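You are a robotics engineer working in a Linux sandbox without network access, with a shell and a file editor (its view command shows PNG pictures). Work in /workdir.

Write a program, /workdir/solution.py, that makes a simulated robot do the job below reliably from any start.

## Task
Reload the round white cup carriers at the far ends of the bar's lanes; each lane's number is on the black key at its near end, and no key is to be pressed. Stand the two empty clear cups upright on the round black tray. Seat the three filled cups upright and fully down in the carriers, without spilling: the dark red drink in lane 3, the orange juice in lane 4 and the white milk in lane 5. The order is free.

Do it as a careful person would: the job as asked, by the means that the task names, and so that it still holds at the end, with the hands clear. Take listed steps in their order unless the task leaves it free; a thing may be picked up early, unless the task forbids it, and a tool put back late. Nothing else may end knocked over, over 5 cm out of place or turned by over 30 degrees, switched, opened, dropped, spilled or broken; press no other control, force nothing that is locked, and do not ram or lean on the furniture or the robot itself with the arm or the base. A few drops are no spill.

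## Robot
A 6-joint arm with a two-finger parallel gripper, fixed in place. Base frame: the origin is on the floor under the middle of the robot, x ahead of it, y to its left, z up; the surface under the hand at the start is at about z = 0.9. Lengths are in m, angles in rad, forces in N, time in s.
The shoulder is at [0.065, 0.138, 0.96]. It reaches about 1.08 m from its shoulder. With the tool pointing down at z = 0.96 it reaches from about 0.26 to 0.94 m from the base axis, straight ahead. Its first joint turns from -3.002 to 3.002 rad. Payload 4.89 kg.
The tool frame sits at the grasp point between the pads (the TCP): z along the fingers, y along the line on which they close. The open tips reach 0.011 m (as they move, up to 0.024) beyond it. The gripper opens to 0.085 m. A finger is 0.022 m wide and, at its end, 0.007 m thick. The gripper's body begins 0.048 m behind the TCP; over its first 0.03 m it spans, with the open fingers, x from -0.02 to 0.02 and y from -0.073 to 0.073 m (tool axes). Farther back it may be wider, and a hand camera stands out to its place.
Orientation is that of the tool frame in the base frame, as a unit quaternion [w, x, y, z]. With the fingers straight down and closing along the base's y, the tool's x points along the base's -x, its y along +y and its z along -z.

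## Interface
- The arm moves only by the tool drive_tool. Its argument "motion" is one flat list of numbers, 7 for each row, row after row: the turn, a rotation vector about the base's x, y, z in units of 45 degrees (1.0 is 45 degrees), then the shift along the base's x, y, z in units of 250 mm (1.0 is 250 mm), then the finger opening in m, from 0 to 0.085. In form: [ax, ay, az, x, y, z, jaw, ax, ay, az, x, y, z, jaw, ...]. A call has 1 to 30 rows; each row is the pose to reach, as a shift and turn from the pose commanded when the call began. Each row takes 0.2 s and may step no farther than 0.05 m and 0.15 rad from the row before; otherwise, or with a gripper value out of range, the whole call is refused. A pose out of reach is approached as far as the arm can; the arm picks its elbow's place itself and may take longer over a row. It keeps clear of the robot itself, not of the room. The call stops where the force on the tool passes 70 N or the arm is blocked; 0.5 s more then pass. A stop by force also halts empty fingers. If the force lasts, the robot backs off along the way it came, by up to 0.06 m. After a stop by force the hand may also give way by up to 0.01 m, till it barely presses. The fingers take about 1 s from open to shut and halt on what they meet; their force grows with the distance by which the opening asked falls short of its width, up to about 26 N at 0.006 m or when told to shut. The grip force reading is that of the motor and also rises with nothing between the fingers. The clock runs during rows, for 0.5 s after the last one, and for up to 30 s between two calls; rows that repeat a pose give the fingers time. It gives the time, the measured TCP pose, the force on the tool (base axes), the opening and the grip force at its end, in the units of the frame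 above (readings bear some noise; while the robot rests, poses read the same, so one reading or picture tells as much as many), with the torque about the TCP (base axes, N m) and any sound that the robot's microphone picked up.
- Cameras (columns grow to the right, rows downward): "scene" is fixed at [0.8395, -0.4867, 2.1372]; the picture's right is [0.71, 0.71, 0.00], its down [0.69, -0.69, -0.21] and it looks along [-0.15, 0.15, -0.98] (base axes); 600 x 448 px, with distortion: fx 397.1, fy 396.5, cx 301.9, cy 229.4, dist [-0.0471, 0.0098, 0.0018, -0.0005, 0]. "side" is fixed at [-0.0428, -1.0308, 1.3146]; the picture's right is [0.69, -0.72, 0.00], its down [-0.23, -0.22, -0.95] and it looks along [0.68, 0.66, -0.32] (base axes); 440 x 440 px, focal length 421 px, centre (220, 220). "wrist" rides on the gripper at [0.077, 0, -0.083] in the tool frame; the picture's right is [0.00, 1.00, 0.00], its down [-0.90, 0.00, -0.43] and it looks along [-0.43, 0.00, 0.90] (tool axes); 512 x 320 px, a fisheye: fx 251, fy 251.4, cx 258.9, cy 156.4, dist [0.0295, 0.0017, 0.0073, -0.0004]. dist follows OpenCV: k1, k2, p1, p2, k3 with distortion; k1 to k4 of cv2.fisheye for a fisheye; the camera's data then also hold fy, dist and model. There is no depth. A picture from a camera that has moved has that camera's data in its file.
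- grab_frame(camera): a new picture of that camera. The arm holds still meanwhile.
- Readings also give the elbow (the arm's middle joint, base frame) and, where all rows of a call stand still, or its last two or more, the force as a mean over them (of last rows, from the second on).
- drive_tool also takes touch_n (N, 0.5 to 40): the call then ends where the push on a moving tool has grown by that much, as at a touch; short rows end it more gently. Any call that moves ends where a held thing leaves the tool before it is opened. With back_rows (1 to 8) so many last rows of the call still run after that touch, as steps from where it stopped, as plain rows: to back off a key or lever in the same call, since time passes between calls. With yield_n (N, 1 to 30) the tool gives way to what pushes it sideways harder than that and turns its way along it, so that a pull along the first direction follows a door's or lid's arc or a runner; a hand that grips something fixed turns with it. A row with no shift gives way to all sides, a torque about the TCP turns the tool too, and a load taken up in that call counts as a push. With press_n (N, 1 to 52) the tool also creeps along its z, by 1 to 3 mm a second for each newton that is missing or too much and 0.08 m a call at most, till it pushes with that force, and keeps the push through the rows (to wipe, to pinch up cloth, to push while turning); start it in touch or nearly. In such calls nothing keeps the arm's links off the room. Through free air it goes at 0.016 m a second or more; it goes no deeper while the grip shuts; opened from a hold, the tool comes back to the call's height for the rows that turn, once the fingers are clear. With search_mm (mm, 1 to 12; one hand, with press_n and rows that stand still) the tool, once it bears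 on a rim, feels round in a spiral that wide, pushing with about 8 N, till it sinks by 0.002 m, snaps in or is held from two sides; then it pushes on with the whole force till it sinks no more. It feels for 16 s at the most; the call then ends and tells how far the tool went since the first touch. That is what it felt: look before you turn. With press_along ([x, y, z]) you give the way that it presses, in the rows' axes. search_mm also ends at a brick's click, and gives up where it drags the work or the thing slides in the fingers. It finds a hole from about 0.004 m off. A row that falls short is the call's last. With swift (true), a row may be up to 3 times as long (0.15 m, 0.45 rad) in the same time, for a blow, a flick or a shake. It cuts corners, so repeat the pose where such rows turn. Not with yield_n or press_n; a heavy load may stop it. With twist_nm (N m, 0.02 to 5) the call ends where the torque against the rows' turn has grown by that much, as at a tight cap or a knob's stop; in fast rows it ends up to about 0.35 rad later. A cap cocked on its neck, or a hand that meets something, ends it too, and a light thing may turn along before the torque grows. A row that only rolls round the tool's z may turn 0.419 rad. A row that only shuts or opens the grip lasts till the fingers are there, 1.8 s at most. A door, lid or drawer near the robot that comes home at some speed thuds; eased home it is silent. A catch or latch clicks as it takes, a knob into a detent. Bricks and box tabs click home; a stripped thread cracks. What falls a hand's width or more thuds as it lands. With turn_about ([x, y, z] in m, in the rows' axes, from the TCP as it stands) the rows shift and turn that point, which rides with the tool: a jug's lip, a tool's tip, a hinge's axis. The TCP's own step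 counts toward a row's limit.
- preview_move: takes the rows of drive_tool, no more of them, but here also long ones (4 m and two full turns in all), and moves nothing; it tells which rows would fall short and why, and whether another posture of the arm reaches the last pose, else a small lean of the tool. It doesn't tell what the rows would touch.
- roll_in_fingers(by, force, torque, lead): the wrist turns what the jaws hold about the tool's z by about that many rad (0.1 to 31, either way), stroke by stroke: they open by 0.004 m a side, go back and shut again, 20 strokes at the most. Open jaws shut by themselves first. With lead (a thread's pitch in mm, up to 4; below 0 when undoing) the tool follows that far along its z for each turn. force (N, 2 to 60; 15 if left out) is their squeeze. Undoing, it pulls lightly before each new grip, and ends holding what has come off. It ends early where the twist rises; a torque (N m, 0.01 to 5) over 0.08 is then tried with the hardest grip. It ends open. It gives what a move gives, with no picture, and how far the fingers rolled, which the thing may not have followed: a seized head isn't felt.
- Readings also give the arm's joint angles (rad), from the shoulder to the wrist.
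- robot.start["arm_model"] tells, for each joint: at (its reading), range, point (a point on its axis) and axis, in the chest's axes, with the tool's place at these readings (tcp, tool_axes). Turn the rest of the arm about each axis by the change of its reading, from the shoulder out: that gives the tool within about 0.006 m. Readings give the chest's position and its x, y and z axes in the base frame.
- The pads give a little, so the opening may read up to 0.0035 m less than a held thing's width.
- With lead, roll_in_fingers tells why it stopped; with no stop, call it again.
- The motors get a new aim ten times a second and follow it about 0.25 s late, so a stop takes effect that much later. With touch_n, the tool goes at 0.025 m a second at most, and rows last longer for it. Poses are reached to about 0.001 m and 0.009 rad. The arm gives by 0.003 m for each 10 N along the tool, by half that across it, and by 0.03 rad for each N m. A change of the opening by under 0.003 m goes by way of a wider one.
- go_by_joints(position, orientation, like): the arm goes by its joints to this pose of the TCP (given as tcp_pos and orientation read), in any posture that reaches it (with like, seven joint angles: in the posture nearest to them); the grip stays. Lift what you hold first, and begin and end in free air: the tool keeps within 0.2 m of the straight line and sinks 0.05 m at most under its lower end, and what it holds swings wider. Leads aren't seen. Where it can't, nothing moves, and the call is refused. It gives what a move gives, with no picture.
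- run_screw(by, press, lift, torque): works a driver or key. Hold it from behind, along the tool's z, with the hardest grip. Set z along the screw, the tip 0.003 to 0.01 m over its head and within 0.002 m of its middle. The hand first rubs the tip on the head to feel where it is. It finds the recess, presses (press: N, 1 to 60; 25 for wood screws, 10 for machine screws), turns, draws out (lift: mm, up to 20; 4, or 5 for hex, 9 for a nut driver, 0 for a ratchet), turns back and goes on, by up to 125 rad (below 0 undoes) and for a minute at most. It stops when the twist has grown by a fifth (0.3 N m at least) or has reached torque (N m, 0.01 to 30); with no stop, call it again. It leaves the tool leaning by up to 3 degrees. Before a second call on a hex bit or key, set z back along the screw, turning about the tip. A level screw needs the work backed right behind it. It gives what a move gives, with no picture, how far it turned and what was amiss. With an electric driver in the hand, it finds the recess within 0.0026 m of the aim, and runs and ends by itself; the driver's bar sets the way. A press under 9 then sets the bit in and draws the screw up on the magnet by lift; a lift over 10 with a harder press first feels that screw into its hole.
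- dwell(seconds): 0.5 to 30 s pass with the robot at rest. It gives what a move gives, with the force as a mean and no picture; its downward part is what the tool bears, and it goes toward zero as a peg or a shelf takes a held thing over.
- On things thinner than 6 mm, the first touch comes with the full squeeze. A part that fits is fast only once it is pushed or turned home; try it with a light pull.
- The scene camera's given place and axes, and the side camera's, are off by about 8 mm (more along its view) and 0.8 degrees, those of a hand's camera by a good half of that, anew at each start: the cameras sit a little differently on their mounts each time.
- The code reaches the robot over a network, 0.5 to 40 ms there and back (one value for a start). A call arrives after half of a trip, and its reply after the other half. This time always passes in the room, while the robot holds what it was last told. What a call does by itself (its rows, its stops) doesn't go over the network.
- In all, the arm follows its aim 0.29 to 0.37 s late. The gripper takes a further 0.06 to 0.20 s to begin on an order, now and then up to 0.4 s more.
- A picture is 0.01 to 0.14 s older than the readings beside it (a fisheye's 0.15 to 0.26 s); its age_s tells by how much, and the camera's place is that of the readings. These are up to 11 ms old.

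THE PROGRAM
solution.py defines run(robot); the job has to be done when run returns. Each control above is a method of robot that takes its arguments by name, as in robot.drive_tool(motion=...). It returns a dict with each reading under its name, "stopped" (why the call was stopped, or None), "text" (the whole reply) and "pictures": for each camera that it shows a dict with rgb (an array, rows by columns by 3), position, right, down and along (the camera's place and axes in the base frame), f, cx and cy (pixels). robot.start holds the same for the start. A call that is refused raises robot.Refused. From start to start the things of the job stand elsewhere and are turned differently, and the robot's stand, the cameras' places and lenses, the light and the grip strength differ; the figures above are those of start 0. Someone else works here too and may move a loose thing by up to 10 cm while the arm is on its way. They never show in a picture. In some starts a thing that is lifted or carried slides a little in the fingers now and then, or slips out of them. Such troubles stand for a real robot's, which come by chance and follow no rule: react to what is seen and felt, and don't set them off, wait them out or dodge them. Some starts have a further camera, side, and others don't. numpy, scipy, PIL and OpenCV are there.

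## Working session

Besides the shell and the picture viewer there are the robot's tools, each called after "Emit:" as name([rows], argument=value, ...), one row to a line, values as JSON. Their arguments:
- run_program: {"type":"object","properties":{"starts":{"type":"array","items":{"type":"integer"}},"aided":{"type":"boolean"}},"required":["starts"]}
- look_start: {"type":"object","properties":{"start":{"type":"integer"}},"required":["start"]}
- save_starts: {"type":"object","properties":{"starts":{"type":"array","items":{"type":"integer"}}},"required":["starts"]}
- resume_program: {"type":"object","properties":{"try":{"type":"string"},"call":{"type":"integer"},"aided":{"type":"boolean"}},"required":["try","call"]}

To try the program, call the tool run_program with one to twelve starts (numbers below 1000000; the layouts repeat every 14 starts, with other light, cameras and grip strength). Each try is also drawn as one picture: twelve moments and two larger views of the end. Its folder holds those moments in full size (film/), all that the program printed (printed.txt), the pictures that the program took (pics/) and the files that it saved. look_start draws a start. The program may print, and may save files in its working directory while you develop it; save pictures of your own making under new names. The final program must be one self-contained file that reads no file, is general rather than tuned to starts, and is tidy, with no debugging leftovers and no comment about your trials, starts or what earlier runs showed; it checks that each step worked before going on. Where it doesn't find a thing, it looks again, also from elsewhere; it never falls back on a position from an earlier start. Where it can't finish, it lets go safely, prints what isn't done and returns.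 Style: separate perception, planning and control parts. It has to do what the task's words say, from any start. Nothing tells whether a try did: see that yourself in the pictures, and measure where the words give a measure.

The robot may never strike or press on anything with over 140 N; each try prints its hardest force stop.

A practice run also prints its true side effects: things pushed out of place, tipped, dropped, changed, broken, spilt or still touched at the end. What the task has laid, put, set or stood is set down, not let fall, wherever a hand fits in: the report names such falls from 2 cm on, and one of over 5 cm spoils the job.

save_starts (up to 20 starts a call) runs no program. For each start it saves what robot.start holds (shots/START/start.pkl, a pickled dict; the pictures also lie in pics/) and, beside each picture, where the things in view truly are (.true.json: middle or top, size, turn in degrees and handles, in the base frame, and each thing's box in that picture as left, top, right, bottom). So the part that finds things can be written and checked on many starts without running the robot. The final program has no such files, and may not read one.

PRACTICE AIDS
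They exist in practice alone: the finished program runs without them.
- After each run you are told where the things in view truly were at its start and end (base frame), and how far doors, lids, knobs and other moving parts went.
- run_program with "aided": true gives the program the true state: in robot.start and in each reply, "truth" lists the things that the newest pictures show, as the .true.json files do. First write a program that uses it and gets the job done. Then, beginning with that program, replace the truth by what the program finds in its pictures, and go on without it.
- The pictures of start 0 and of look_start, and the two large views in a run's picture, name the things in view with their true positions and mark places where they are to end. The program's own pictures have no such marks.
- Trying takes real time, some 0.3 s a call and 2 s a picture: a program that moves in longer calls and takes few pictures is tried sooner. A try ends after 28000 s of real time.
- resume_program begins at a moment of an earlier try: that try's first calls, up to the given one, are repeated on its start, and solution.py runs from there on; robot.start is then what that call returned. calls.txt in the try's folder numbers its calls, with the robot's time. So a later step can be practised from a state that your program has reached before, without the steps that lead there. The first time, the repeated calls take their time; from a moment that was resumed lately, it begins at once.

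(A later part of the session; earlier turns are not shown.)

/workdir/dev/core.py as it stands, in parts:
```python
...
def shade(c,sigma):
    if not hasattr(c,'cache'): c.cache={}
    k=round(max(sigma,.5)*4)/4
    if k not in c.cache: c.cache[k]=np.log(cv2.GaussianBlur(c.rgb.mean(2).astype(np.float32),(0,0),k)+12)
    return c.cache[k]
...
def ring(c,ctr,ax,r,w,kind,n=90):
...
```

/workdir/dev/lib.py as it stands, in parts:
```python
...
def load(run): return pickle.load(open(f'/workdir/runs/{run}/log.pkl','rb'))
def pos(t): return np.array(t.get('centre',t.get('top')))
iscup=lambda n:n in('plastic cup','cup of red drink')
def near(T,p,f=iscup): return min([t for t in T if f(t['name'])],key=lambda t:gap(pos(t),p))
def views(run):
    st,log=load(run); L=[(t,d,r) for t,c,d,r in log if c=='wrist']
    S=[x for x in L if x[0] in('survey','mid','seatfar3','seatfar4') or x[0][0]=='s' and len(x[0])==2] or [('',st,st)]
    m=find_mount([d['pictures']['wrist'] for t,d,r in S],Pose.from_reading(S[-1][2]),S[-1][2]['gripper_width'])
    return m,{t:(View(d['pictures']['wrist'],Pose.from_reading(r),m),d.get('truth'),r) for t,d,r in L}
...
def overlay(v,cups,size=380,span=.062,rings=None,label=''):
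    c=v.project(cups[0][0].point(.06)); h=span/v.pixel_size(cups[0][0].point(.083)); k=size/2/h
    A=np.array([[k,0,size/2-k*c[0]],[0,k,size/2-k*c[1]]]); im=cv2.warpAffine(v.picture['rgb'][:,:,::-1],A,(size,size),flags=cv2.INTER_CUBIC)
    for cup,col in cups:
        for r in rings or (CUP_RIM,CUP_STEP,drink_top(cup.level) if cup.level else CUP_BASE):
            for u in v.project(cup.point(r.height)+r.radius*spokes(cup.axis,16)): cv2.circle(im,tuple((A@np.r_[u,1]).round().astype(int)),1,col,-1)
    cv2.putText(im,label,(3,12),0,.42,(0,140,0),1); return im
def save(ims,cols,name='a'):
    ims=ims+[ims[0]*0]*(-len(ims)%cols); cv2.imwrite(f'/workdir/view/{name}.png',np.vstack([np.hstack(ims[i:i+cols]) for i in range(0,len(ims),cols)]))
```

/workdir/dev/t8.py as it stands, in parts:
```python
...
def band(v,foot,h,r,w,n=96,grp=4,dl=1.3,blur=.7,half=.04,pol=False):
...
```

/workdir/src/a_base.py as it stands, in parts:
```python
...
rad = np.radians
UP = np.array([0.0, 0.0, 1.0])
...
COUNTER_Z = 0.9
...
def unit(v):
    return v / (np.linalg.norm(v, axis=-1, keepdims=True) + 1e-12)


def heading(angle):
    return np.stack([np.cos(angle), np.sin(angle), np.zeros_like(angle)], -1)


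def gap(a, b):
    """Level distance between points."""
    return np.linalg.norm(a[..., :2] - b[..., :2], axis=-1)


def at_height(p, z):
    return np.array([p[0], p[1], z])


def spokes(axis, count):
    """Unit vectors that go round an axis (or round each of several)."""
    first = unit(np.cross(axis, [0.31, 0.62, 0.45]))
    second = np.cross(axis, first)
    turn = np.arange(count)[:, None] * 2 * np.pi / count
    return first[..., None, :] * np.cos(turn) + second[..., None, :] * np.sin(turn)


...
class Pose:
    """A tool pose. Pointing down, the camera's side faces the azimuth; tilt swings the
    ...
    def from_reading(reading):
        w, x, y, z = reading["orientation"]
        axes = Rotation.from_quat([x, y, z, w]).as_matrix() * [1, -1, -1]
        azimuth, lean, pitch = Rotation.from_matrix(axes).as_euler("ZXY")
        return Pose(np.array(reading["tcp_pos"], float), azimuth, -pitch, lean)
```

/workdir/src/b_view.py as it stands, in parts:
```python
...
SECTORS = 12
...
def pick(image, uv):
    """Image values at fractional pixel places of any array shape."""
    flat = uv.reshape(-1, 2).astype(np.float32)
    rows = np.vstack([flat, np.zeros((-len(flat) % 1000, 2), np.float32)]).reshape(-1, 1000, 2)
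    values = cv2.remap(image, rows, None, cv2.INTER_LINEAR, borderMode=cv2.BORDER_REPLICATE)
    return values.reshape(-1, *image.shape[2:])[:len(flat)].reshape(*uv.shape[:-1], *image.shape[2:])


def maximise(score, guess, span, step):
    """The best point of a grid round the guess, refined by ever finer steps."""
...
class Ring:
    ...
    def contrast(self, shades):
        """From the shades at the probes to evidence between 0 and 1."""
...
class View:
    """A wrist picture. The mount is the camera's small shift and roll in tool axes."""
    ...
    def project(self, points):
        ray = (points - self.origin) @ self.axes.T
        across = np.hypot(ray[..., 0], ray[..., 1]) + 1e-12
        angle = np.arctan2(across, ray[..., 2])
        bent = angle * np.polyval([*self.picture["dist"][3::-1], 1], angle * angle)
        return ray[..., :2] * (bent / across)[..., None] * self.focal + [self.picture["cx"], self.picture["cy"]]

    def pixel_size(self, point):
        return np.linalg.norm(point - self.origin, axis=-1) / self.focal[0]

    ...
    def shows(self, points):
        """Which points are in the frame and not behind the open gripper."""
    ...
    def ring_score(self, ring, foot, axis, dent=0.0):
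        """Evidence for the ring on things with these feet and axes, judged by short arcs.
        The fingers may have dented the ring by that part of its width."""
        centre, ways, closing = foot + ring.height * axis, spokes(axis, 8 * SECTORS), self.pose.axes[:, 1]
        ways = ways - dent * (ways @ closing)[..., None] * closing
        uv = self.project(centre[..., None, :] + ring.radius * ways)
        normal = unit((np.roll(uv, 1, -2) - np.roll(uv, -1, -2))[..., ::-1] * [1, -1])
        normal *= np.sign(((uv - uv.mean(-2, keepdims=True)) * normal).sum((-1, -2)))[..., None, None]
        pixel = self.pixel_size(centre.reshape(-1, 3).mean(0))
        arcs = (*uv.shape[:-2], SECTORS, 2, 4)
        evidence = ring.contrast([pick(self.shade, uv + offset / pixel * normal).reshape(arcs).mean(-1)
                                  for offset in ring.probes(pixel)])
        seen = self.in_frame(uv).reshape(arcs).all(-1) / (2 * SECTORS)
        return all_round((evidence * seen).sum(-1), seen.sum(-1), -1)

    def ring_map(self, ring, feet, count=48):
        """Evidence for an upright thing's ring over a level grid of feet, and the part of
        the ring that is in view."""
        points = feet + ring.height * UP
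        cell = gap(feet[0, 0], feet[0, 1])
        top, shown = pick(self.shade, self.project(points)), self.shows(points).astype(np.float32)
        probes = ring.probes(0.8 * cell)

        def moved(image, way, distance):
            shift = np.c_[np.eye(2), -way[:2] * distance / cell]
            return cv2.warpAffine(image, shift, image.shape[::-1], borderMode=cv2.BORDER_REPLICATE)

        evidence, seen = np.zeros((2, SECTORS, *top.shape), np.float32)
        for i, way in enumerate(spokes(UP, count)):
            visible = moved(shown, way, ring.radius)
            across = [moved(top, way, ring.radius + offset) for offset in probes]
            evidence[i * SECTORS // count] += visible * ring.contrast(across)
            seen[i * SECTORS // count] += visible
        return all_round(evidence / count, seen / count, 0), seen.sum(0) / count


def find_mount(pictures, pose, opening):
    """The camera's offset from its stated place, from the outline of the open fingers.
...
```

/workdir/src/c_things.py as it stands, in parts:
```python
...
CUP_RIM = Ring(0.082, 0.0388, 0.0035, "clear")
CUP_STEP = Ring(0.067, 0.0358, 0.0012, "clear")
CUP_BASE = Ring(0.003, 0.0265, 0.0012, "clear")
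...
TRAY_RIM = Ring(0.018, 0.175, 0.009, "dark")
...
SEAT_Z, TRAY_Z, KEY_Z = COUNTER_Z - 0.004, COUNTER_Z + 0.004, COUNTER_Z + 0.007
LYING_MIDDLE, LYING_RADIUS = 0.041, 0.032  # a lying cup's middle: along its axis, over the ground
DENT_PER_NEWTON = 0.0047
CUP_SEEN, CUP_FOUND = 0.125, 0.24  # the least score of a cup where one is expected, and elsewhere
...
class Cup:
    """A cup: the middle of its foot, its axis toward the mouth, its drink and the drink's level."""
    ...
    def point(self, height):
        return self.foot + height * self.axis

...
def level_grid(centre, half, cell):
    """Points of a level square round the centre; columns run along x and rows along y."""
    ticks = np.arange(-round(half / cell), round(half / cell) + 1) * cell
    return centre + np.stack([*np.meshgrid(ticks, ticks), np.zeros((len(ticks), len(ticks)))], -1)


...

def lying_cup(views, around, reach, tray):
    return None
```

```bash
cd /workdir && cut -c1-230 runs/012_start0/trace.txt | head -170
```

```text
28.7 7 find_mount tour [-0.0024 -0.0021 -0.0042 -0.0006]
28.7 7 find_tray survey [ 0.43  -0.525  0.904]
39.1 8 key [0.342 0.058 0.907] [(0.88, 4), (0.81, 8)]
39.1 8 counter_edge read_keys [0.301 0.058 0.9  ]
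46.6 9 key [ 0.348 -0.236  0.907] [(0.88, 5), (0.81, 6)]
56.0 10 key [0.344 0.336 0.907] [(0.91, 3), (0.81, 8)]
66.5 11 fit_carrier find_carrier (array([1.0032, 0.1194, 0.896 ]), np.float64(0.6659705772249493))
66.5 11 upright_cups [1.0051 0.1197 0.8927] lean 0.0 s 0.25 err [ 0.1 -0.3 -3.3] true tilt 0
66.5 11   drink None None [0.66 0.7  0.38 0.45]
66.5 11 upright_cups [1.0051 0.1197 0.8927] lean 0.0 s 0.25 err [ 0.1 -0.3 -3.3] true tilt 0
66.5 11 upright_cups [1.0009 0.1208 0.9018] lean 0.0 s 0.27 err [-4.1  0.8  5.8] true tilt 0
66.5 11   drink None None [0.66 0.71 0.38 0.41]
66.5 11 upright_cups [1.0009 0.1208 0.9018] lean 0.0 s 0.27 err [-4.1  0.8  5.8] true tilt 0
74.5 12 fit_carrier find_carrier (array([ 1.0104, -0.1497,  0.896 ]), np.float64(0.7314474932013786))
74.5 12 upright_cups [ 1.0112 -0.1491  0.8952] lean 0.0 s 0.41 err [-0.8  0.9 -0.8] true tilt 0
74.5 12   drink None None [0.71 0.73 0.29 0.45]
74.5 12 upright_cups [ 1.011  -0.1493  0.8954] lean 0.0 s 0.41 err [-1.   0.7 -0.6] true tilt 0
74.5 12 upright_cups [ 1.0109 -0.1495  0.8959] lean 0.0 s 0.41 err [-1.1  0.5 -0.1] true tilt 0
74.5 12   drink None None [0.72 0.72 0.29 0.45]
74.5 12 upright_cups [ 1.0109 -0.1495  0.8959] lean 0.0 s 0.41 err [-1.1  0.5 -0.1] true tilt 0
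83.6 13 fit_carrier find_carrier (array([0.9932, 0.3754, 0.896 ]), np.float64(0.7271919659472031))
83.6 13 upright_cups [0.9924 0.3683 0.8943] lean 0.0 s 0.05 err [-12.6 248.3  -1.7] true tilt 0
83.6 13   drink milk 0.0505 [0.86 0.92 0.15 0.36]
83.6 13 upright_cups [0.9925 0.3683 0.894 ] lean 0.0 s 0.14 err [-12.5 248.3  -2. ] true tilt 0
83.6 13 upright_cups [0.9694 0.3805 0.8955] lean 0.0 s 0.06 err [-35.6 260.5  -0.5] true tilt 0
83.6 13   drink None None [0.81 0.86 0.24 0.28]
83.6 13 upright_cups [0.9694 0.3805 0.8955] lean 0.0 s 0.06 err [-35.6 260.5  -0.5] true tilt 0
102.5 14 upright_cups [ 0.8715 -0.499   0.8993] lean 0.0 s 0.41 err [-0.5  1.  -0.7] true tilt 0
102.5 14   drink milk 0.06000000000000001 [0.96 0.87 0.04 0.46]
102.5 14 upright_cups [ 0.8715 -0.499   0.8993] lean 0.0 s 0.52 err [-0.5  1.  -0.7] true tilt 0
105.3 15 upright_cups [ 0.8049 -0.6724  0.8941] lean 0.0 s 0.35 err [ 2.9 -1.4 -5.9] true tilt 0
105.3 15   drink orange juice 0.05550000000000001 [1.   0.1  0.03 0.53]
105.3 15 upright_cups [ 0.8049 -0.6724  0.8941] lean 0.0 s 0.47 err [ 2.9 -1.4 -5.9] true tilt 0
105.3 15 upright_cups [ 0.8171 -0.7463  0.8962] lean 0.0 s 0.07 err [ 15.1 -75.3  -3.8] true tilt 0
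105.3 15   drink None None [1.01 1.01 0.02 0.14]
105.3 15 upright_cups [ 0.8171 -0.7463  0.8962] lean 0.0 s 0.07 err [ 15.1 -75.3  -3.8] true tilt 0
108.0 16 upright_cups [ 0.7118 -0.5574  0.8969] lean 0.0 s 0.16 err [ 0.8  0.6 -3.1] true tilt 0
108.0 16   drink red drink 0.06800000000000002 [0.19 0.04 0.07 0.9 ]
108.0 16 upright_cups [ 0.7118 -0.5574  0.8969] lean 0.0 s 0.38 err [ 0.8  0.6 -3.1] true tilt 0
111.6 17 find_tray check_tray [ 0.43  -0.53   0.904]
118.2 18 upright_cups [1.0042 0.1204 0.8949] lean 0.0 s 0.21 err [-0.8  0.4 -1.1] true tilt 0
118.2 18   drink None None [0.6  0.62 0.37 0.39]
118.2 18 upright_cups [1.0042 0.1204 0.8949] lean 0.0 s 0.21 err [-0.8  0.4 -1.1] true tilt 0
118.2 18 upright_cups [0.9858 0.1087 0.8959] lean 0.0 s 0.17 err [-19.2 -11.3  -0.1] true tilt 0
118.2 18   drink None None [0.7  0.75 0.35 0.44]
118.2 18 upright_cups [0.9857 0.1087 0.8963] lean 0.0 s 0.18 err [-19.3 -11.3   0.3] true tilt 0
118.2 18 upright_cups [0.9099 0.1048 0.8981] lean 0.0 s 0.06 err [-95.1 -15.2   2.1] true tilt 0
118.2 18   drink milk 0.05 [0.83 0.89 0.16 0.24]
118.2 18 upright_cups [0.9098 0.1047 0.8981] lean 0.0 s 0.12 err [-95.2 -15.3   2.1] true tilt 0
118.2 18 upright_cups [0.9477 0.045  0.9009] lean 0.0 s 0.04 err [-57.3 -75.    4.9] true tilt 0
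118.2 18   drink None None [0.81 0.88 0.33 0.22]
118.2 18 upright_cups [0.9479 0.0449 0.9004] lean 0.0 s 0.04 err [-57.1 -75.1   4.4] true tilt 0
118.2 18 upright_cups [0.9934 0.2597 0.8968] lean 0.0 s 0.04 err [-11.6 139.7   0.8] true tilt 0
118.2 18   drink None None [0.66 0.68 0.32 0.35]
118.2 18 upright_cups [0.9934 0.2597 0.8968] lean 0.0 s 0.04 err [-11.6 139.7   0.8] true tilt 0
121.7 19 close_in [1.0052 0.1198 0.8928] lean 0.0 s 0.21 err [ 0.2 -0.2 -3.2] true tilt 0
126.1 20 close_in [1.005  0.1194 0.8955] lean 0.0 s 0.43 err [ 0.  -0.6 -0.5] true tilt 0
131.6 20 STOP stopped in row 3: the held thing left the tool; the commanded pose is now the measured one [] [1.0031, 0.1196, 0.9534] [0.0, 0.0, 1.3] 2.4
146.6 21 find_tray check_tray [ 0.43  -0.525  0.904]
153.2 22 upright_cups [1.0046 0.1202 0.888 ] lean 0.0 s 0.21 err [-1.4  0.2 -8. ] true tilt 0
153.2 22   drink None None [0.64 0.67 0.34 0.4 ]
153.2 22 upright_cups [1.0046 0.1202 0.888 ] lean 0.0 s 0.21 err [-1.4  0.2 -8. ] true tilt 0
153.2 22 upright_cups [0.9987 0.1154 0.8993] lean 0.0 s 0.21 err [-7.3 -4.6  3.3] true tilt 0
153.2 22   drink None None [0.65 0.69 0.34 0.36]
153.2 22 upright_cups [0.9987 0.1154 0.8993] lean 0.0 s 0.21 err [-7.3 -4.6  3.3] true tilt 0
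153.2 22 upright_cups [0.8965 0.1229 0.8977] lean 0.0 s 0.04 err [-109.5    2.9    1.7] true tilt 0
153.2 22   drink None None [0.89 0.95 0.35 0.3 ]
153.2 22 upright_cups [0.8965 0.1229 0.8977] lean 0.0 s 0.04 err [-109.5    2.9    1.7] true tilt 0
153.2 22 upright_cups [ 0.9853 -0.006   0.8964] lean 0.0 s 0.04 err [ -20.7 -126.     0.4] true tilt 0
153.2 22   drink milk 0.07350000000000002 [0.81 0.87 0.02 0.26]
153.2 22 upright_cups [ 0.9863 -0.0086  0.8895] lean 0.0 s 0.11 err [ -19.7 -128.6   -6.5] true tilt 0
153.2 22 upright_cups [0.9235 0.0498 0.9046] lean 0.0 s 0.03 err [-82.5 -70.2   8.6] true tilt 0
153.2 22   drink milk 0.07200000000000002 [0.82 0.89 0.11 0.21]
153.2 22 upright_cups [0.9234 0.0498 0.9049] lean 0.0 s 0.08 err [-82.6 -70.2   8.9] true tilt 0
156.7 23 close_in [1.0076 0.1203 0.8908] lean 0.0 s 0.22 err [ 1.6  0.3 -5.2] true tilt 0
161.1 24 close_in [1.0061 0.1201 0.8942] lean 0.0 s 0.4 err [ 0.1  0.1 -1.8] true tilt 0
179.9 24 STOP stopped in row 13: the held thing left the tool; the commanded pose is now the measured one [] [0.5566, -0.5471, 1.0637] [-0.2, -0.2, 1.0] 0.0
183.9 25 upright_cups [ 0.5595 -0.5412  0.8978] lean 0.0 s 0.03 err [55.5  9.8  1.8] true tilt 83
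183.9 25   drink None None [0.28 0.27 0.63 0.42]
183.9 25 upright_cups [ 0.5595 -0.5412  0.8978] lean 0.0 s 0.03 err [55.5  9.8  1.8] true tilt 83
183.9 25 upright_cups [ 0.7068 -0.557   0.9013] lean 0.0 s 0.21 err [-4.2  1.   1.3] true tilt 0
183.9 25   drink red drink 0.06650000000000002 [0.18 0.05 0.24 0.75]
183.9 25 upright_cups [ 0.7065 -0.5567  0.9018] lean 0.0 s 0.39 err [-4.5  1.3  1.8] true tilt 0
183.9 25 upright_cups [ 0.5075 -0.561   0.8949] lean 0.0 s 0.15 err [  3.5 -10.   -1.1] true tilt 83
183.9 25   drink None None [0.3  0.3  0.17 0.31]
183.9 25 upright_cups [ 0.5075 -0.561   0.8949] lean 0.0 s 0.15 err [  3.5 -10.   -1.1] true tilt 83
183.9 25 upright_cups [ 0.4278 -0.5389  0.9046] lean 0.0 s 0.1 err [-76.2  12.1   8.6] true tilt 83
183.9 25   drink None None [0.3  0.28 0.15 0.24]
183.9 25 upright_cups [ 0.4278 -0.5389  0.9046] lean 0.0 s 0.1 err [-76.2  12.1   8.6] true tilt 83
183.9 25 upright_cups [ 0.4202 -0.4473  0.8975] lean 0.0 s 0.05 err [-83.8 103.7   1.5] true tilt 83
183.9 25   drink None None [0.28 0.26 0.1  0.17]
183.9 25 upright_cups [ 0.4202 -0.4473  0.8975] lean 0.0 s 0.05 err [-83.8 103.7   1.5] true tilt 83
183.9 25 lying_cup search None
188.0 26 upright_cups [ 0.5634 -0.547   0.9027] lean 0.0 s 0.03 err [59.4  4.   6.7] true tilt 83
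188.0 26   drink None None [0.28 0.26 0.14 0.38]
188.0 26 upright_cups [ 0.5634 -0.547   0.9027] lean 0.0 s 0.03 err [59.4  4.   6.7] true tilt 83
188.0 26 upright_cups [ 0.7108 -0.5579  0.8993] lean 0.0 s 0.23 err [-0.2  0.1 -0.7] true tilt 0
188.0 26   drink red drink 0.07100000000000002 [0.18 0.04 0.09 0.79]
188.0 26 upright_cups [ 0.7118 -0.5577  0.8976] lean 0.0 s 0.43 err [ 0.8  0.3 -2.4] true tilt 0
188.0 26 upright_cups [ 0.8003 -0.6697  0.9008] lean 0.0 s 0.29 err [-1.7  1.3  0.8] true tilt 0
188.0 26   drink orange juice 0.054000000000000006 [1.02 0.1  0.05 0.59]
188.0 26 upright_cups [ 0.8003 -0.6697  0.9008] lean 0.0 s 0.43 err [-1.7  1.3  0.8] true tilt 0
188.0 26 upright_cups [ 0.5067 -0.5427  0.9018] lean 0.0 s 0.15 err [2.7 8.3 5.8] true tilt 83
188.0 26   drink None None [0.28 0.28 0.25 0.34]
188.0 26 upright_cups [ 0.5067 -0.5427  0.9018] lean 0.0 s 0.15 err [2.7 8.3 5.8] true tilt 83
188.0 26 upright_cups [ 0.5038 -0.6229  0.9012] lean 0.0 s 0.06 err [ -0.2 -71.9   5.2] true tilt 83
188.0 26   drink None None [0.28 0.27 0.11 0.22]
188.0 26 upright_cups [ 0.5037 -0.623   0.901 ] lean 0.0 s 0.06 err [ -0.3 -72.    5. ] true tilt 83
188.0 26 lying_cup search None
192.5 27 upright_cups [ 0.5586 -0.5471  0.8985] lean 0.0 s 0.03 err [54.6  3.9  2.5] true tilt 83
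192.5 27   drink None None [0.27 0.25 2.89 0.37]
192.5 27 upright_cups [ 0.5586 -0.5471  0.8985] lean 0.0 s 0.03 err [54.6  3.9  2.5] true tilt 83
192.5 27 upright_cups [ 0.4873 -0.5258  0.9012] lean 0.0 s 0.14 err [-16.7  25.2   5.2] true tilt 83
192.5 27   drink None None [0.32 0.31 0.43 0.35]
192.5 27 upright_cups [ 0.4872 -0.5257  0.9014] lean 0.0 s 0.14 err [-16.8  25.3   5.4] true tilt 83
192.5 27 upright_cups [ 0.4257 -0.5682  0.9014] lean 0.0 s 0.11 err [-78.3 -17.2   5.4] true tilt 83
192.5 27   drink None None [0.32 0.31 0.07 0.22]
192.5 27 upright_cups [ 0.4257 -0.5682  0.9014] lean 0.0 s 0.11 err [-78.3 -17.2   5.4] true tilt 83
192.5 27 upright_cups [ 0.3716 -0.5129  0.9029] lean 0.0 s 0.07 err [-132.4   38.1    6.9] true tilt 83
192.5 27   drink None None [0.3  0.29 0.07 0.16]
192.5 27 upright_cups [ 0.3716 -0.5129  0.9029] lean 0.0 s 0.07 err [-132.4   38.1    6.9] true tilt 83
192.5 27 upright_cups [ 0.3368 -0.4335  0.9039] lean 0.0 s 0.04 err [-167.2  117.5    7.9] true tilt 83
192.5 27   drink None None [0.27 0.26 0.19 0.35]
192.5 27 upright_cups [ 0.3368 -0.4335  0.9039] lean 0.0 s 0.04 err [-167.2  117.5    7.9] true tilt 83
192.5 27 lying_cup search None
197.0 28 upright_cups [ 0.555  -0.5515  0.8998] lean 0.0 s 0.04 err [51.  -0.5  3.8] true tilt 83
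197.0 28   drink None None [0.29 0.27 0.21 0.44]
197.0 28 upright_cups [ 0.555  -0.5515  0.8998] lean 0.0 s 0.04 err [51.  -0.5  3.8] true tilt 83
197.0 28 upright_cups [ 0.7111 -0.5558  0.8992] lean 0.0 s 0.29 err [ 0.1  2.2 -0.8] true tilt 0
197.0 28   drink red drink 0.06450000000000002 [0.16 0.02 0.17 0.76]
197.0 28 upright_cups [ 0.7111 -0.5558  0.8992] lean 0.0 s 0.46 err [ 0.1  2.2 -0.8] true tilt 0
197.0 28 upright_cups [ 0.5507 -0.5157  0.9032] lean 0.0 s 0.07 err [46.7 35.3  7.2] true tilt 83
197.0 28   drink None None [0.29 0.27 0.36 0.4 ]
197.0 28 upright_cups [ 0.5508 -0.5157  0.903 ] lean 0.0 s 0.07 err [46.8 35.3  7. ] true tilt 83
197.0 28 upright_cups [ 0.8291 -0.4661  0.9039] lean 0.0 s 0.05 err [-42.9  33.9   3.9] true tilt 0
197.0 28   drink None None [0.68 0.59 0.4  0.29]
197.0 28 upright_cups [ 0.8291 -0.4661  0.9039] lean 0.0 s 0.05 err [-42.9  33.9   3.9] true tilt 0
197.0 28 upright_cups [ 0.7948 -0.6556  0.9018] lean 0.0 s 0.06 err [-7.2 15.4  1.8] true tilt 0
197.0 28   drink orange juice 0.05 [0.91 0.24 0.09 0.4 ]
197.0 28 upright_cups [ 0.7936 -0.6539  0.9028] lean 0.0 s 0.15 err [-8.4 17.1  2.8] true tilt 0
197.0 28 lying_cup search None
201.5 29 upright_cups [ 0.5668 -0.5459  0.8985] lean 0.0 s 0.03 err [62.8  5.1  2.5] true tilt 83
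201.5 29   drink None None [0.33 0.31 2.55 0.25]
201.5 29 upright_cups [ 0.5669 -0.5457  0.8982] lean 0.0 s 0.04 err [62.9  5.3  2.2] true tilt 83
201.5 29 upright_cups [ 0.7133 -0.5572  0.8975] lean 0.0 s 0.39 err [ 2.3  0.8 -2.5] true tilt 0
201.5 29   drink red drink 0.06700000000000002 [0.28 0.08 0.87 0.78]
201.5 29 upright_cups [ 0.7137 -0.5572  0.8972] lean 0.0 s 0.58 err [ 2.7  0.8 -2.8] true tilt 0
201.5 29 upright_cups [ 0.455  -0.5101  0.9023] lean 0.0 s 0.08 err [-49.   40.9   6.3] true tilt 83
201.5 29   drink None None [0.28 0.27 0.23 0.23]
201.5 29 upright_cups [ 0.455  -0.5101  0.9023] lean 0.0 s 0.08 err [-49.   40.9   6.3] true tilt 83
201.5 29 upright_cups [ 0.4071 -0.5536  0.8968] lean 0.0 s 0.06 err [-96.9  -2.6   0.8] true tilt 83
201.5 29   drink None None [0.3  0.28 0.13 0.24]
201.5 29 upright_cups [ 0.4071 -0.5536  0.8968] lean 0.0 s 0.06 err [-96.9  -2.6   0.8] true tilt 83
201.5 29 upright_cups [ 0.4213 -0.6226  0.8958] lean 0.0 s 0.1 err [-82.7 -71.6  -0.2] true tilt 83
201.5 29   drink None None [0.31 0.29 0.09 0.17]
201.5 29 upright_cups [ 0.4213 -0.6226  0.8958] lean 0.0 s 0.1 err [-82.7 -71.6  -0.2] true tilt 83
201.5 29 lying_cup search None
215.0 30 fit_carrier check_goal (array([1.0035, 0.1195, 0.896 ]), np.float64(0.7533660073070596))
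215.0 30 check_goal [1.0014 0.1141 0.891 ] lean 0.0 s 0.08 err [-10.6 264.1  -5. ] true tilt 0
222.8 31 upright_cups [ 0.8066 -0.6725  0.8925] lean 0.0 s 0.35 err [ 4.6 -1.5 -7.5] true tilt 0
222.8 31   drink orange juice 0.05500000000000001 [1.   0.09 0.03 0.49]
222.8 31 upright_cups [ 0.8066 -0.6725  0.8925] lean 0.0 s 0.47 err [ 4.6 -1.5 -7.5] true tilt 0
222.8 31 upright_cups [ 0.8063 -0.6723  0.8928] lean 0.0 s 0.35 err [ 4.3 -1.3 -7.2] true tilt 0
222.8 31   drink orange juice 0.05550000000000001 [1.   0.09 0.03 0.5 ]
222.8 31 upright_cups [ 0.8063 -0.6723  0.8928] lean 0.0 s 0.47 err [ 4.3 -1.3 -7.2] true tilt 0
222.8 31 upright_cups [ 0.8749 -0.7658  0.9061] lean 0.0 s 0.1 err [ 72.9 -94.8   6.1] true tilt 0
222.8 31   drink milk 0.05 [0.99 1.01 0.11 0.27]
222.8 31 upright_cups [ 0.8756 -0.7665  0.905 ] lean 0.0 s 0.17 err [ 73.6 -95.5   5. ] true tilt 0
222.8 31 upright_cups [ 0.7778 -0.536   0.9044] lean 0.0 s 0.03 err [66.8 22.   4.4] true tilt 0
222.8 31   drink None None [0.92 0.91 0.64 0.19]
```

```bash
cd /workdir && ls runs/012_start0; sed -n 55,100p runs/012_start0/calls.txt | cut -c1-260; grep -n STOP runs/012_start*/trace.txt | cut -c1-250
```

```text
calls.txt
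film
film.png
log.pkl
pics
printed.txt
solution.py
trace.txt
55 128.0 s drive_tool
56 129.7 s drive_tool
57 131.6 s drive_tool
58 133.2 s drive_tool
59 135.7 s drive_tool
60 138.0 s drive_tool
61 142.3 s drive_tool
62 146.6 s drive_tool
63 146.6 s grab_frame
64 153.2 s drive_tool
65 153.2 s grab_frame
66 156.7 s drive_tool
67 156.7 s grab_frame
68 161.1 s drive_tool
69 161.1 s grab_frame
70 162.9 s drive_tool
71 164.4 s drive_tool
72 165.7 s drive_tool
73 168.0 s drive_tool
74 170.1 s drive_tool
75 172.6 s drive_tool
76 176.9 s drive_tool
77 179.9 s drive_tool
78 181.6 s drive_tool
79 183.9 s drive_tool
80 183.9 s grab_frame
81 188.0 s drive_tool
82 188.0 s grab_frame
83 192.5 s drive_tool
84 192.6 s grab_frame
85 197.0 s drive_tool
86 197.0 s grab_frame
87 201.5 s drive_tool
88 201.5 s grab_frame
89 204.3 s drive_tool
90 208.6 s drive_tool
91 212.9 s drive_tool
92 215.0 s drive_tool
93 215.0 s grab_frame
94 217.2 s drive_tool
95 222.8 s drive_tool
96 222.8 s grab_frame
97 226.5 s drive_tool
98 226.5 s grab_frame
99 230.9 s drive_tool
100 230.9 s grab_frame
runs/012_start0/trace.txt:58:131.6 20 STOP stopped in row 3: the held thing left the tool; the commanded pose is now the measured one [] [1.0031, 0.1196, 0.9534] [0.0, 0.0, 1.3] 2.4
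runs/012_start0/trace.txt:77:179.9 24 STOP stopped in row 13: the held thing left the tool; the commanded pose is now the measured one [] [0.5566, -0.5471, 1.0637] [-0.2, -0.2, 1.0] 0.0
runs/012_start0/trace.txt:177:236.8 33 STOP stopped in row 3: the held thing left the tool; the commanded pose is now the measured one [] [0.8, -0.6689, 0.9572] [-0.3, -0.6, 0.1] 0.4
runs/012_start0/trace.txt:201:298.0 40 STOP stopped in row 11: the force on the tool changed by as much as was asked; the commanded pose now lies on the row's line, as far along as the tool got [] [0.9978, 0.117, 0.9533] [-0.1, 0.0, 0.0] 11.3
runs/012_start0/trace.txt:314:358.3 54 STOP stopped in row 3: the held thing left the tool; the commanded pose is now the measured one [] [1.0092, -0.1501, 0.9528] [-0.1, -0.1, 0.2] 0.4
runs/012_start0/trace.txt:333:389.4 58 STOP stopped in row 3: the held thing left the tool; the commanded pose is now the measured one [] [1.0084, -0.1496, 0.9531] [-0.7, 0.0, -0.3] 0.1
runs/012_start0/trace.txt:356:446.1 65 STOP stopped in row 12: the force on the tool changed by as much as was asked; the commanded pose now lies on the row's line, as far along as the tool got [] [0.3837, -0.5835, 0.9603] [-0.5, 0.2, -0.5] 9.7
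runs/012_start8/trace.txt:101:210.2 32 STOP stopped in row 10: the force on the tool changed by as much as was asked; the commanded pose now lies on the row's line, as far along as the tool got [] [0.4412, -0.7391, 0.9563] [0.2, 0.0, 0.3] 8.3
runs/012_start8/trace.txt:396:587.8 83 STOP stopped in row 3: the held thing left the tool; the commanded pose is now the measured one [] [0.9799, 0.0573, 0.9342] [0.3, -0.8, -0.6] 0.4
runs/012_start8/trace.txt:415:643.2 87 STOP stopped in row 20: the held thing left the tool; the commanded pose is now the measured one [] [0.4233, -0.9016, 1.0644] [0.4, -0.4, 0.1] 0.0
runs/012_start8/trace.txt:510:715.1 99 STOP stopped in row 11: the force on the tool changed by as much as was asked; the commanded pose now lies on the row's line, as far along as the tool got [] [0.9989, 0.0688, 0.955] [0.3, -0.3, -0.3] 8.7
```

```bash
cd /workdir && grep -v "upright_cups\|  drink" runs/012_start8/trace.txt | cut -c1-200 | sed -n 9,200p | grep -v lying_cup | awk 'NR<16 || NR>58'
```

```text
82.1 13 fit_carrier find_carrier (array([0.995 , 0.3261, 0.896 ]), np.float64(0.7249665185220245))
108.0 17 find_tray check_tray [ 0.46   -0.8251  0.904 ]
121.6 20 close_in [0.9801 0.0604 0.8823] lean 0.0 s 0.14 err [-24.9  -9.6 -13.7] true tilt 0
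126.2 21 close_in [0.9786 0.0544 0.8794] lean 0.0 s 0.12 err [-26.4 -15.6 -16.6] true tilt 0
139.2 22 find_tray check_tray [ 0.47   -0.8201  0.904 ]
150.7 24 close_in [0.9841 0.0638 0.8715] lean 0.0 s 0.22 err [-20.9  -6.2 -24.5] true tilt 0
155.2 25 close_in [0.9834 0.0602 0.8734] lean 0.0 s 0.12 err [-21.6  -9.8 -22.6] true tilt 0
168.4 26 find_tray check_tray [ 0.46   -0.8251  0.904 ]
177.4 28 close_in [ 1.0116 -0.2001  0.8972] lean 0.0 s 0.38 err [-0.4 -0.1  1.2] true tilt 0
181.8 29 close_in [ 1.0121 -0.2006  0.8962] lean 0.0 s 0.47 err [ 0.1 -0.6  0.2] true tilt 0
199.8 30 cup_in_hand [ 0.45   -0.7509  1.0072] lean 3.7 s 0.5 err [-2.1  4.5 -3.9] true tilt 6 F 7.6
199.8 30 find_tray check_tray [ 0.47   -0.8201  0.904 ]
202.9 31 cup_in_hand [ 0.4461 -0.7503  0.9439] lean 8.6 s 0.97 err [-1.2 -0.8  0.5] true tilt 8 F 7.6
205.4 32 cup_in_hand [ 0.4488 -0.7488  0.9213] lean 0.8 s 1.06 err [-0.7 -0.8  0.3] true tilt 1 F 7.8
210.2 32 STOP stopped in row 10: the force on the tool changed by as much as was asked; the commanded pose now lies on the row's line, as far along as the tool got [] [0.4412, -0.7391, 0.9563] [0.2, 0
643.2 87 STOP stopped in row 20: the held thing left the tool; the commanded pose is now the measured one [] [0.4233, -0.9016, 1.0644] [0.4, -0.4, 0.1] 0.0
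676.7 93 fit_carrier check_goal (array([1.0051, 0.0702, 0.896 ]), np.float64(0.740805251871423))
676.7 93 check_goal [1.0015 0.0684 0.8934] lean 0.0 s 0.05 err [ 51.5 495.4  -6.6] true tilt 0
686.6 95 close_in [ 0.865  -0.5402  0.9008] lean 0.0 s 0.49 err [-0.  -1.2  0.8] true tilt 0
690.8 96 close_in [ 0.8648 -0.5396  0.901 ] lean 0.0 s 0.51 err [-0.2 -0.6  1. ] true tilt 0
704.9 97 cup_in_hand [1.0069 0.0704 1.0067] lean 1.0 s 0.56 err [ 0.5 -0.2  0.7] true tilt 3 F 8.5
704.9 97 find_tray check_tray None
708.0 98 cup_in_hand [1.005  0.0712 0.9306] lean 2.0 s 0.58 err [0.9 0.1 0.6] true tilt 2 F 8.5
710.3 99 cup_in_hand [1.0043 0.0695 0.9118] lean 0.2 s 0.55 err [ 0.3  0.4 -0.2] true tilt 1 F 8.5
715.1 99 STOP stopped in row 11: the force on the tool changed by as much as was asked; the commanded pose now lies on the row's line, as far along as the tool got [] [0.9989, 0.0688, 0.955] [0.3, -0.
721.8 102 let_go [1.0014 0.0698 0.8971] lean 3.2 s 0.33 err [-0.4  0.   1. ] true tilt 0
```

```bash
cd /workdir && grep -n "grip\|jaw" runs/005_start8/solution.py | head -30; ls runs; sed -n 1,60p runs/005_start4/printed.txt | cut -c1-200
```

```text
11:    def __init__(s,r): s.r=r; s.up(r.start); s.jaw=.085; s.log=[]; s.pose=None; s.truth={}
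14:        if d['stopped'] and 'as much as was asked' not in d['stopped']: print('   STOP',d['time'],d['stopped'],d['tcp_pos'],d['gripper_width'],d['grip_force'])
19:        d=s.d; print(tag,d['time'],d['tcp_pos'],d['force'],d['gripper_width'],d['grip_force'])
21:        rows=[np.r_[Rot.from_matrix(R@s.R.T).as_rotvec()/(np.pi/4),(p-s.p)/.25,s.jaw] for p,R in poses]
39:    def grip(s,j):
40:        s.jaw=j; return s.send([(s.p,s.R)],hold=2)
77:        print('  ',tag,h.d['time'],v,'tilt',t['tilt'],'w',h.d['gripper_width'],h.d['grip_force'],'z',t['foot_top_z'],file=None if odd else open('more.txt','a')); return t
89:            h.go(g,az,tilt,step=.012); inhand('in_'+name); h.grip(.067)
91:            if h.d['grip_force']>2:
94:                if h.d['grip_force']>2: break
95:            print('  LOST',t); h.grip(.085); c=pos(t)
101:        h.grip(.085); h.go(hover(h.p,a2,tilt),a2,tilt,step=.015); t=near(h.pic('after_'+name),to); print(name,np.round((pos(t)-to)*1e3),t['tilt'])
002_start0
003_start3
003_start7
003_start9
004_start3
004_start7
005_start1
005_start10
005_start11
005_start4
005_start5
005_start8
006_start4
006_start8
007_start4
008_start4
009_start4
010_start0
010_start1
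010_start2
010_start3
010_start4
010_start5
010_start6
011_start0
011_start8
012_start0
012_start8
   STOP 57.8 stopped in row 26: the held thing left the tool; the commanded pose is now the measured one [0.4566, -0.6385, 1.0664] 0.0664 0.1
   over_e5 57.8 [  76.    18.9 -129.4] tilt 83 w 0.0664 0.1 z [0.88, 0.994]
  LOST {'name': 'plastic cup', 'centre': [0.523, -0.68, 0.937], 'size': [0.077, 0.075, 0.082], 'yaw': -177.0, 'tilt': 83, 'foot_top_z': [0.88, 0.994]}
   over_e4 91.9 [  6.2  -0.3 -16.5] tilt 2 w 0.0691 7.0 z [0.947, 1.032]
   down_e4 97.5 [  7.5  -0.2 -15.1] tilt 0 w 0.0691 6.9 z [0.906, 0.989]
e4 [ 2.  1. 38.] 0
f3 [ 1.  1. 41.] 0
   over_f5 201.5 [  6.1   0.2 -18.2] tilt 8 w 0.0691 8.2 z [0.927, 1.023]
   down_f5 206.8 [  5.7   0.5 -16.7] tilt 9 w 0.0681 7.7 z [0.894, 0.991]
f5 [ 2. -1. 41.] 0
   over_f4 240.8 [  5.4   0.7 -18.6] tilt 3 w 0.0694 10.8 z [0.932, 1.018]
   down_f4 246.3 [  5.3  -0.5 -18.8] tilt 3 w 0.0694 10.8 z [0.894, 0.981]
f4 [ 0. -1. 41.] 0
```

```bash
cd /workdir/dev && cat >> lib.py <<'E'
def allviews(run):
    st,log=load(run); L=[(t,d,r) for t,c,d,r in log if c=='wrist']
    S=L[:7]; m=find_mount([d['pictures']['wrist'] for t,d,r in S],Pose.from_reading(S[-1][2]),S[-1][2]['gripper_width'])
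    return [(t,View(d['pictures']['wrist'],Pose.from_reading(r),m),d.get('truth'),r) for t,d,r in L]
E
cat > t18.py <<'E'
from lib import *
ims=[]
for run in('012_start0','012_start8'):
    A=allviews(run); n=0
    for i,(tag,v,T,r) in enumerate(A):
        L=[t for t in T if iscup(t['name']) and t['tilt']>45]
        if L and 'search' in tag and n<4:
            n+=1; t=L[0]; print(run,i,tag,t)
            c=v.project(pos(t)); k=2.2
            M=np.array([[k,0,200-k*c[0]],[0,k,200-k*c[1]]]); ims.append(cv2.warpAffine(v.picture['rgb'][:,:,::-1],M,(400,400),flags=cv2.INTER_CUBIC))
save(ims,4)
E
python3 t18.py
```

```text
012_start0 24 search/view_of {'name': 'plastic cup', 'centre': [0.504, -0.551, 0.937], 'size': [0.077, 0.075, 0.082], 'yaw': -88.0, 'tilt': 83, 'foot_top_z': [0.879, 0.994]}
012_start0 25 search/view_of {'name': 'plastic cup', 'centre': [0.504, -0.551, 0.937], 'size': [0.077, 0.075, 0.082], 'yaw': -88.0, 'tilt': 83, 'foot_top_z': [0.879, 0.994]}
012_start0 26 search/view_of {'name': 'plastic cup', 'centre': [0.504, -0.551, 0.937], 'size': [0.077, 0.075, 0.082], 'yaw': -88.0, 'tilt': 83, 'foot_top_z': [0.879, 0.994]}
012_start0 27 search/view_of {'name': 'plastic cup', 'centre': [0.504, -0.551, 0.937], 'size': [0.077, 0.075, 0.082], 'yaw': -88.0, 'tilt': 83, 'foot_top_z': [0.879, 0.994]}
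012_start8 87 search/view_of {'name': 'plastic cup', 'centre': [0.408, -0.878, 0.937], 'size': [0.077, 0.075, 0.082], 'yaw': -159.0, 'tilt': 83, 'foot_top_z': [0.881, 0.993]}
012_start8 88 search/view_of {'name': 'plastic cup', 'centre': [0.408, -0.878, 0.937], 'size': [0.077, 0.075, 0.082], 'yaw': -159.0, 'tilt': 83, 'foot_top_z': [0.881, 0.993]}
012_start8 89 search/view_of {'name': 'plastic cup', 'centre': [0.408, -0.878, 0.937], 'size': [0.077, 0.075, 0.082], 'yaw': -159.0, 'tilt': 83, 'foot_top_z': [0.881, 0.993]}
012_start8 90 search/view_of {'name': 'plastic cup', 'centre': [0.408, -0.878, 0.937], 'size': [0.077, 0.075, 0.082], 'yaw': -159.0, 'tilt': 83, 'foot_top_z': [0.881, 0.993]}
```

View /workdir/view/a.png

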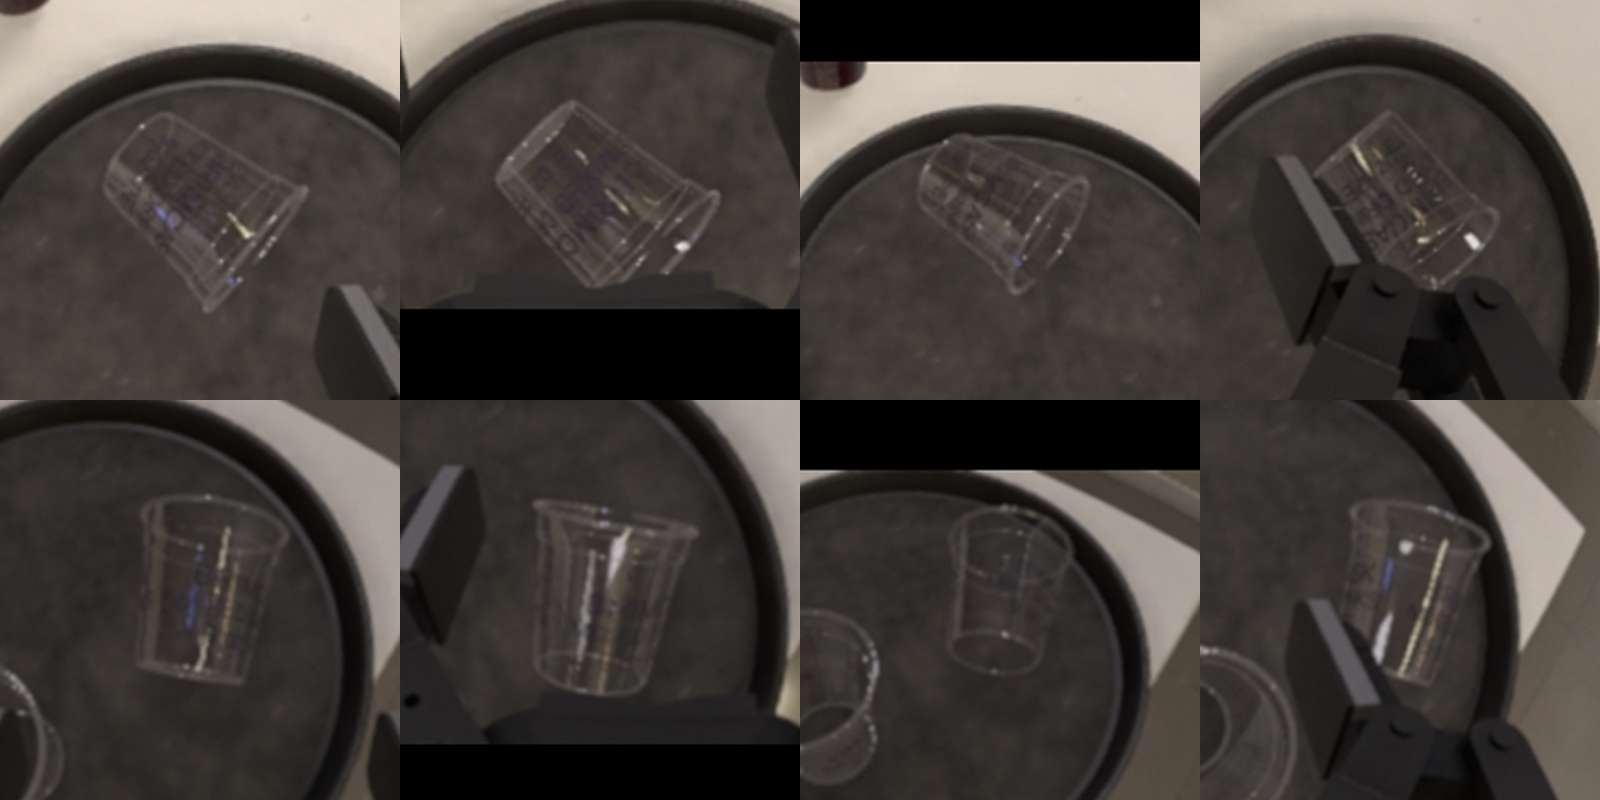

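```bash
cd /workdir && python3 - <<'E'
def sub(f,a,b):
    s=open(f).read(); assert a in s,(f,a); open(f,'w').write(s.replace(a,b,1))
b='src/b_view.py'
sub(b,'''        normal *= np.sign(((uv - uv.mean(-2, keepdims=True)) * normal).sum((-1, -2)))[..., None, None]
        pixel = self.pixel_size(centre.reshape(-1, 3).mean(0))
        arcs = (*uv.shape[:-2], SECTORS, 2, 4)
''','''        normal *= np.sign(((uv - uv.mean(-2, keepdims=True)) * normal).sum((-1, -2)))[..., None, None]
        return self.band_score(ring, uv, normal, self.pixel_size(centre.reshape(-1, 3).mean(0)))

    def band_score(self, ring, uv, normal, pixel):
        """Evidence for a band like the ring's along picture lines of 8 points a sector."""
        arcs = (*uv.shape[:-2], SECTORS, 2, 4)
''')
sub(b,'''    def ring_map(self''','''    def thin_lines(self, band, slack):
        """Maps of the evidence for thin lines within so many pixels, one for each of
        their six directions."""
        uv, maps = np.indices(self.shade.shape)[::-1].transpose(1, 2, 0), []
        for along in heading(np.arange(6) * np.pi / 6)[:, :2]:
            smooth = np.mean([pick(self.shade, uv + step * along) for step in range(-3, 4)], 0)
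            evidence = band.contrast([pick(smooth, uv + offset * along[::-1] * [1, -1]) for offset in (-2, 0, 0, 2)])
            maps.append(cv2.dilate(evidence, cv2.getStructuringElement(cv2.MORPH_ELLIPSE, (2 * slack + 1,) * 2)))
        return np.array(maps)

    def ring_map(self''')
c='src/c_things.py'
s=open(c).read()
i=s.index('def lying_cup')
s=s[:i]+'''def lying_pose(x, tray):
    """Feet and axes of lying cups, from their middles' x and y and their mouths' azimuth."""
    ground = np.where(gap(x, tray) < TRAY_RIM.radius, TRAY_Z, COUNTER_Z)
    axis = unit(heading(x[..., 2]) + LYING_RISE * UP)
    return np.stack([x[..., 0], x[..., 1], ground + LYING_RADIUS], -1) - LYING_MIDDLE * axis, axis


def cup_sides(view, foot, axis, count):
    """Points on the two sides of cups' outlines, and the way across the outlines."""
    heights = np.linspace(0.006, 0.06, count)[:, None]
    across = unit(np.cross(axis, foot - view.origin))[..., None, :]
    middle, radius = foot[..., None, :] + heights * axis[..., None, :], WALL_RADIUS + WALL_SLOPE * heights
    return np.concatenate([middle + radius * across, middle - radius * across], -2), across


def outline_score(view, foot, axis):
    """Evidence for empty cups seen from any side."""
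    points, across = cup_sides(view, foot, axis, 4 * SECTORS)
    uv, pixel = view.project(points), view.pixel_size(foot.reshape(-1, 3).mean(0))
    sides = view.band_score(CUP_STEP, uv, unit(view.project(points + 0.001 * across) - uv), pixel)
    return np.mean([sides, *(view.ring_score(ring, foot, axis) for ring in (CUP_RIM, CUP_STEP, CUP_BASE))], 0)


def fit_lying(views, cup, reach):
    """The lying cup's pose that fits the views best, and its score."""
    middle, across = cup.point(LYING_MIDDLE), unit(np.cross(UP, cup.axis))

    def posed(x):
        axis = unit(cup.axis + x[..., 3:4] * across + x[..., 4:] * UP)
        return middle + x[..., :3] - LYING_MIDDLE * axis, axis

    def score(x):
        return np.mean([outline_score(view, *posed(x)) for view in views], 0) - 0.1 * np.abs(x[..., 4])

    x, best = maximise(score, np.zeros(5), [reach, reach, 0, 20 * reach, 0], [0.0015, 0.0015, 0.002, 0.05, 0.05])
    return Cup(*posed(x)), best


def lying_cup(view, around, reach, tray):
    """The cup that lies on its side near a place, or None."""
    grid = level_grid(around, reach, 0.005)
    grid = grid[(gap(grid, around) < reach) & view.shows(at_height(around, TRAY_Z + LYING_RADIUS) + (grid - around))]
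    lines, guesses = view.thin_lines(CUP_STEP, round(0.003 / view.pixel_size(around))), []
    for azimuth in rad(np.arange(0, 360, 9)):
        places = np.c_[grid[:, :2], np.full(len(grid), azimuth)]
        foot, axis = lying_pose(places, tray)
        rings = [(foot + ring.height * axis)[:, None] + ring.radius * spokes(axis, 20) for ring in (CUP_RIM, CUP_BASE)]
        evidence = 1.0
        for line in rings + np.split(cup_sides(view, foot, axis, 7)[0], 2, 1):
            uv = view.project(line)
            du, dv = np.moveaxis(np.diff(uv, axis=1), -1, 0)
            u, v = np.moveaxis(((uv[:, 1:] + uv[:, :-1]) / 2).round().astype(int), -1, 0)
            way = np.round(np.arctan2(dv, du) * 6 / np.pi).astype(int) % 6
            evidence *= 0.1 + lines[way, v.clip(0, lines.shape[1] - 1), u.clip(0, lines.shape[2] - 1)].mean(1)
        guesses += [(evidence[i], places[i]) for i in np.argsort(-evidence)[:1]]
    guesses.sort(key=lambda guess: -guess[0])
    fits = [fit_lying([view], Cup(*lying_pose(place, tray)), 0.0045) for _, place in guesses[:8]]
    view.dbg = fits, guesses
    cup, score = max(fits, key=lambda fit: fit[1], default=(None, 0))
    return cup if score > CUP_FOUND else None
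'''
s=s.replace('''LYING_MIDDLE, LYING_RADIUS = 0.041, 0.032  # a lying cup's middle: along its axis, over the ground
''','''WALL_RADIUS, WALL_SLOPE = 0.0268, 0.1
LYING_MIDDLE, LYING_RADIUS, LYING_RISE = 0.041, 0.033, 0.123  # along the axis, over the ground; the axis' slope
''')
open(c,'w').write(s)
E
cd dev && cat > t19.py <<'E'
from lib import *
import time
ims=[]
def cases():
    for run in('012_start0','012_start8'):
        for i,(tag,v,T,r) in enumerate(allviews(run)):
            L=[t for t in T if iscup(t['name']) and t['tilt']>45]
            if L and 'search' in tag: yield run+' %d'%i,v,L[0],T
    m,V=views('005_start4')
    for tag in('over_e5','after_e4'):
        v,T,r=V[tag]; yield tag,v,[t for t in T if iscup(t['name']) and t['tilt']>45][0],T
for lab,v,t,T in list(cases()):
    tray=pos(near(T,pos(t),lambda n:'tray' in n)); t0=time.time()
    c=lying_cup(v,at_height(pos(t),.9)+[.03,-.04,0],.16,tray); fits,g=v.dbg
    print(lab,'shown',v.shows(pos(t)),'%.1fs'%(time.time()-t0),'yaw',t['yaw'],[(round(float(s),2),round(gap(f.point(.041),pos(t))*1e3),round(np.degrees(np.arctan2(f.axis[1],f.axis[0])))) for f,s in fits])
    f=max(fits,key=lambda f:f[1])[0]
    im=overlay(v,[(f,(0,0,255))],span=.075,size=300,label=lab); ims.append(im)
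save(ims[:20],5)
E
python3 t19.py
```

```text
012_start0 24 shown True 2.9s yaw -88.0 [(0.55, 3, -168), (0.54, 3, -168), (0.55, 3, -168), (0.12, 10, 30), (0.13, 2, -77), (0.15, 10, 13), (0.18, 2, 17), (0.12, 5, -58)]
012_start0 25 shown True 1.8s yaw -88.0 [(0.45, 2, -169), (0.12, 2, 22), (0.11, 2, 22), (0.45, 2, -169), (0.11, 18, -86), (0.14, 12, 9), (0.09, 2, -3), (0.45, 2, -169)]
012_start0 26 shown True 2.3s yaw -88.0 [(0.59, 3, -168), (0.59, 3, -168), (0.59, 3, -168), (0.16, 11, 21), (0.39, 3, -165), (0.12, 4, 47), (0.12, 11, 23), (0.19, 24, -136)]
012_start0 27 shown False 1.8s yaw -88.0 [(0.12, 15, 10), (0.11, 19, -16), (0.12, 15, 10), (0.11, 17, 5), (0.08, 10, -75), (0.14, 25, -86), (0.12, 43, 75), (0.08, 21, -16)]
012_start0 28 shown True 2.2s yaw -88.0 [(0.53, 3, -168), (0.53, 3, -168), (0.1, 12, -2), (0.53, 3, -168), (0.07, 17, 3), (0.07, 13, 50), (0.12, 10, 29), (0.14, 8, -146)]
012_start0 45 shown True 2.2s yaw -88.0 [(0.56, 3, -168), (0.56, 3, -168), (0.13, 3, -77), (0.15, 0, 17), (0.56, 3, -168), (0.13, 2, 3), (0.15, 12, 13), (0.11, 5, -69)]
012_start0 46 shown True 1.8s yaw -88.0 [(0.47, 2, -169), (0.47, 2, -169), (0.12, 0, 22), (0.12, 1, 22), (0.09, 3, -3), (0.1, 18, -86), (0.12, 8, 14), (0.09, 8, -4)]
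012_start0 47 shown True 2.9s yaw -88.0 [(0.57, 3, -168), (0.57, 3, -168), (0.57, 3, -168), (0.16, 22, 113), (0.18, 12, 21), (0.14, 10, 17), (0.17, 16, -64), (0.57, 3, -168)]
012_start0 48 shown False 2.7s yaw -88.0 [(0.14, 15, 10), (0.09, 20, 144), (0.07, 32, -35), (0.1, 17, -15), (0.1, 15, 16), (0.1, 16, -87), (0.09, 19, -12), (0.25, 3, -171)]
012_start0 49 shown True 3.2s yaw -88.0 [(0.54, 3, -168), (0.54, 3, -168), (0.12, 9, 0), (0.14, 10, 7), (0.55, 3, -168), (0.12, 11, 32), (0.07, 23, -50), (0.13, 9, 32)]
012_start0 73 shown False 0.2s yaw -88.0 []Traceback (most recent call last):
  File "/workdir/dev/t19.py", line 16, in <module>
    f=max(fits,key=lambda f:f[1])[0]
      ~~~^^^^^^^^^^^^^^^^^^^^^^^^
ValueError: max() iterable argument is empty
```

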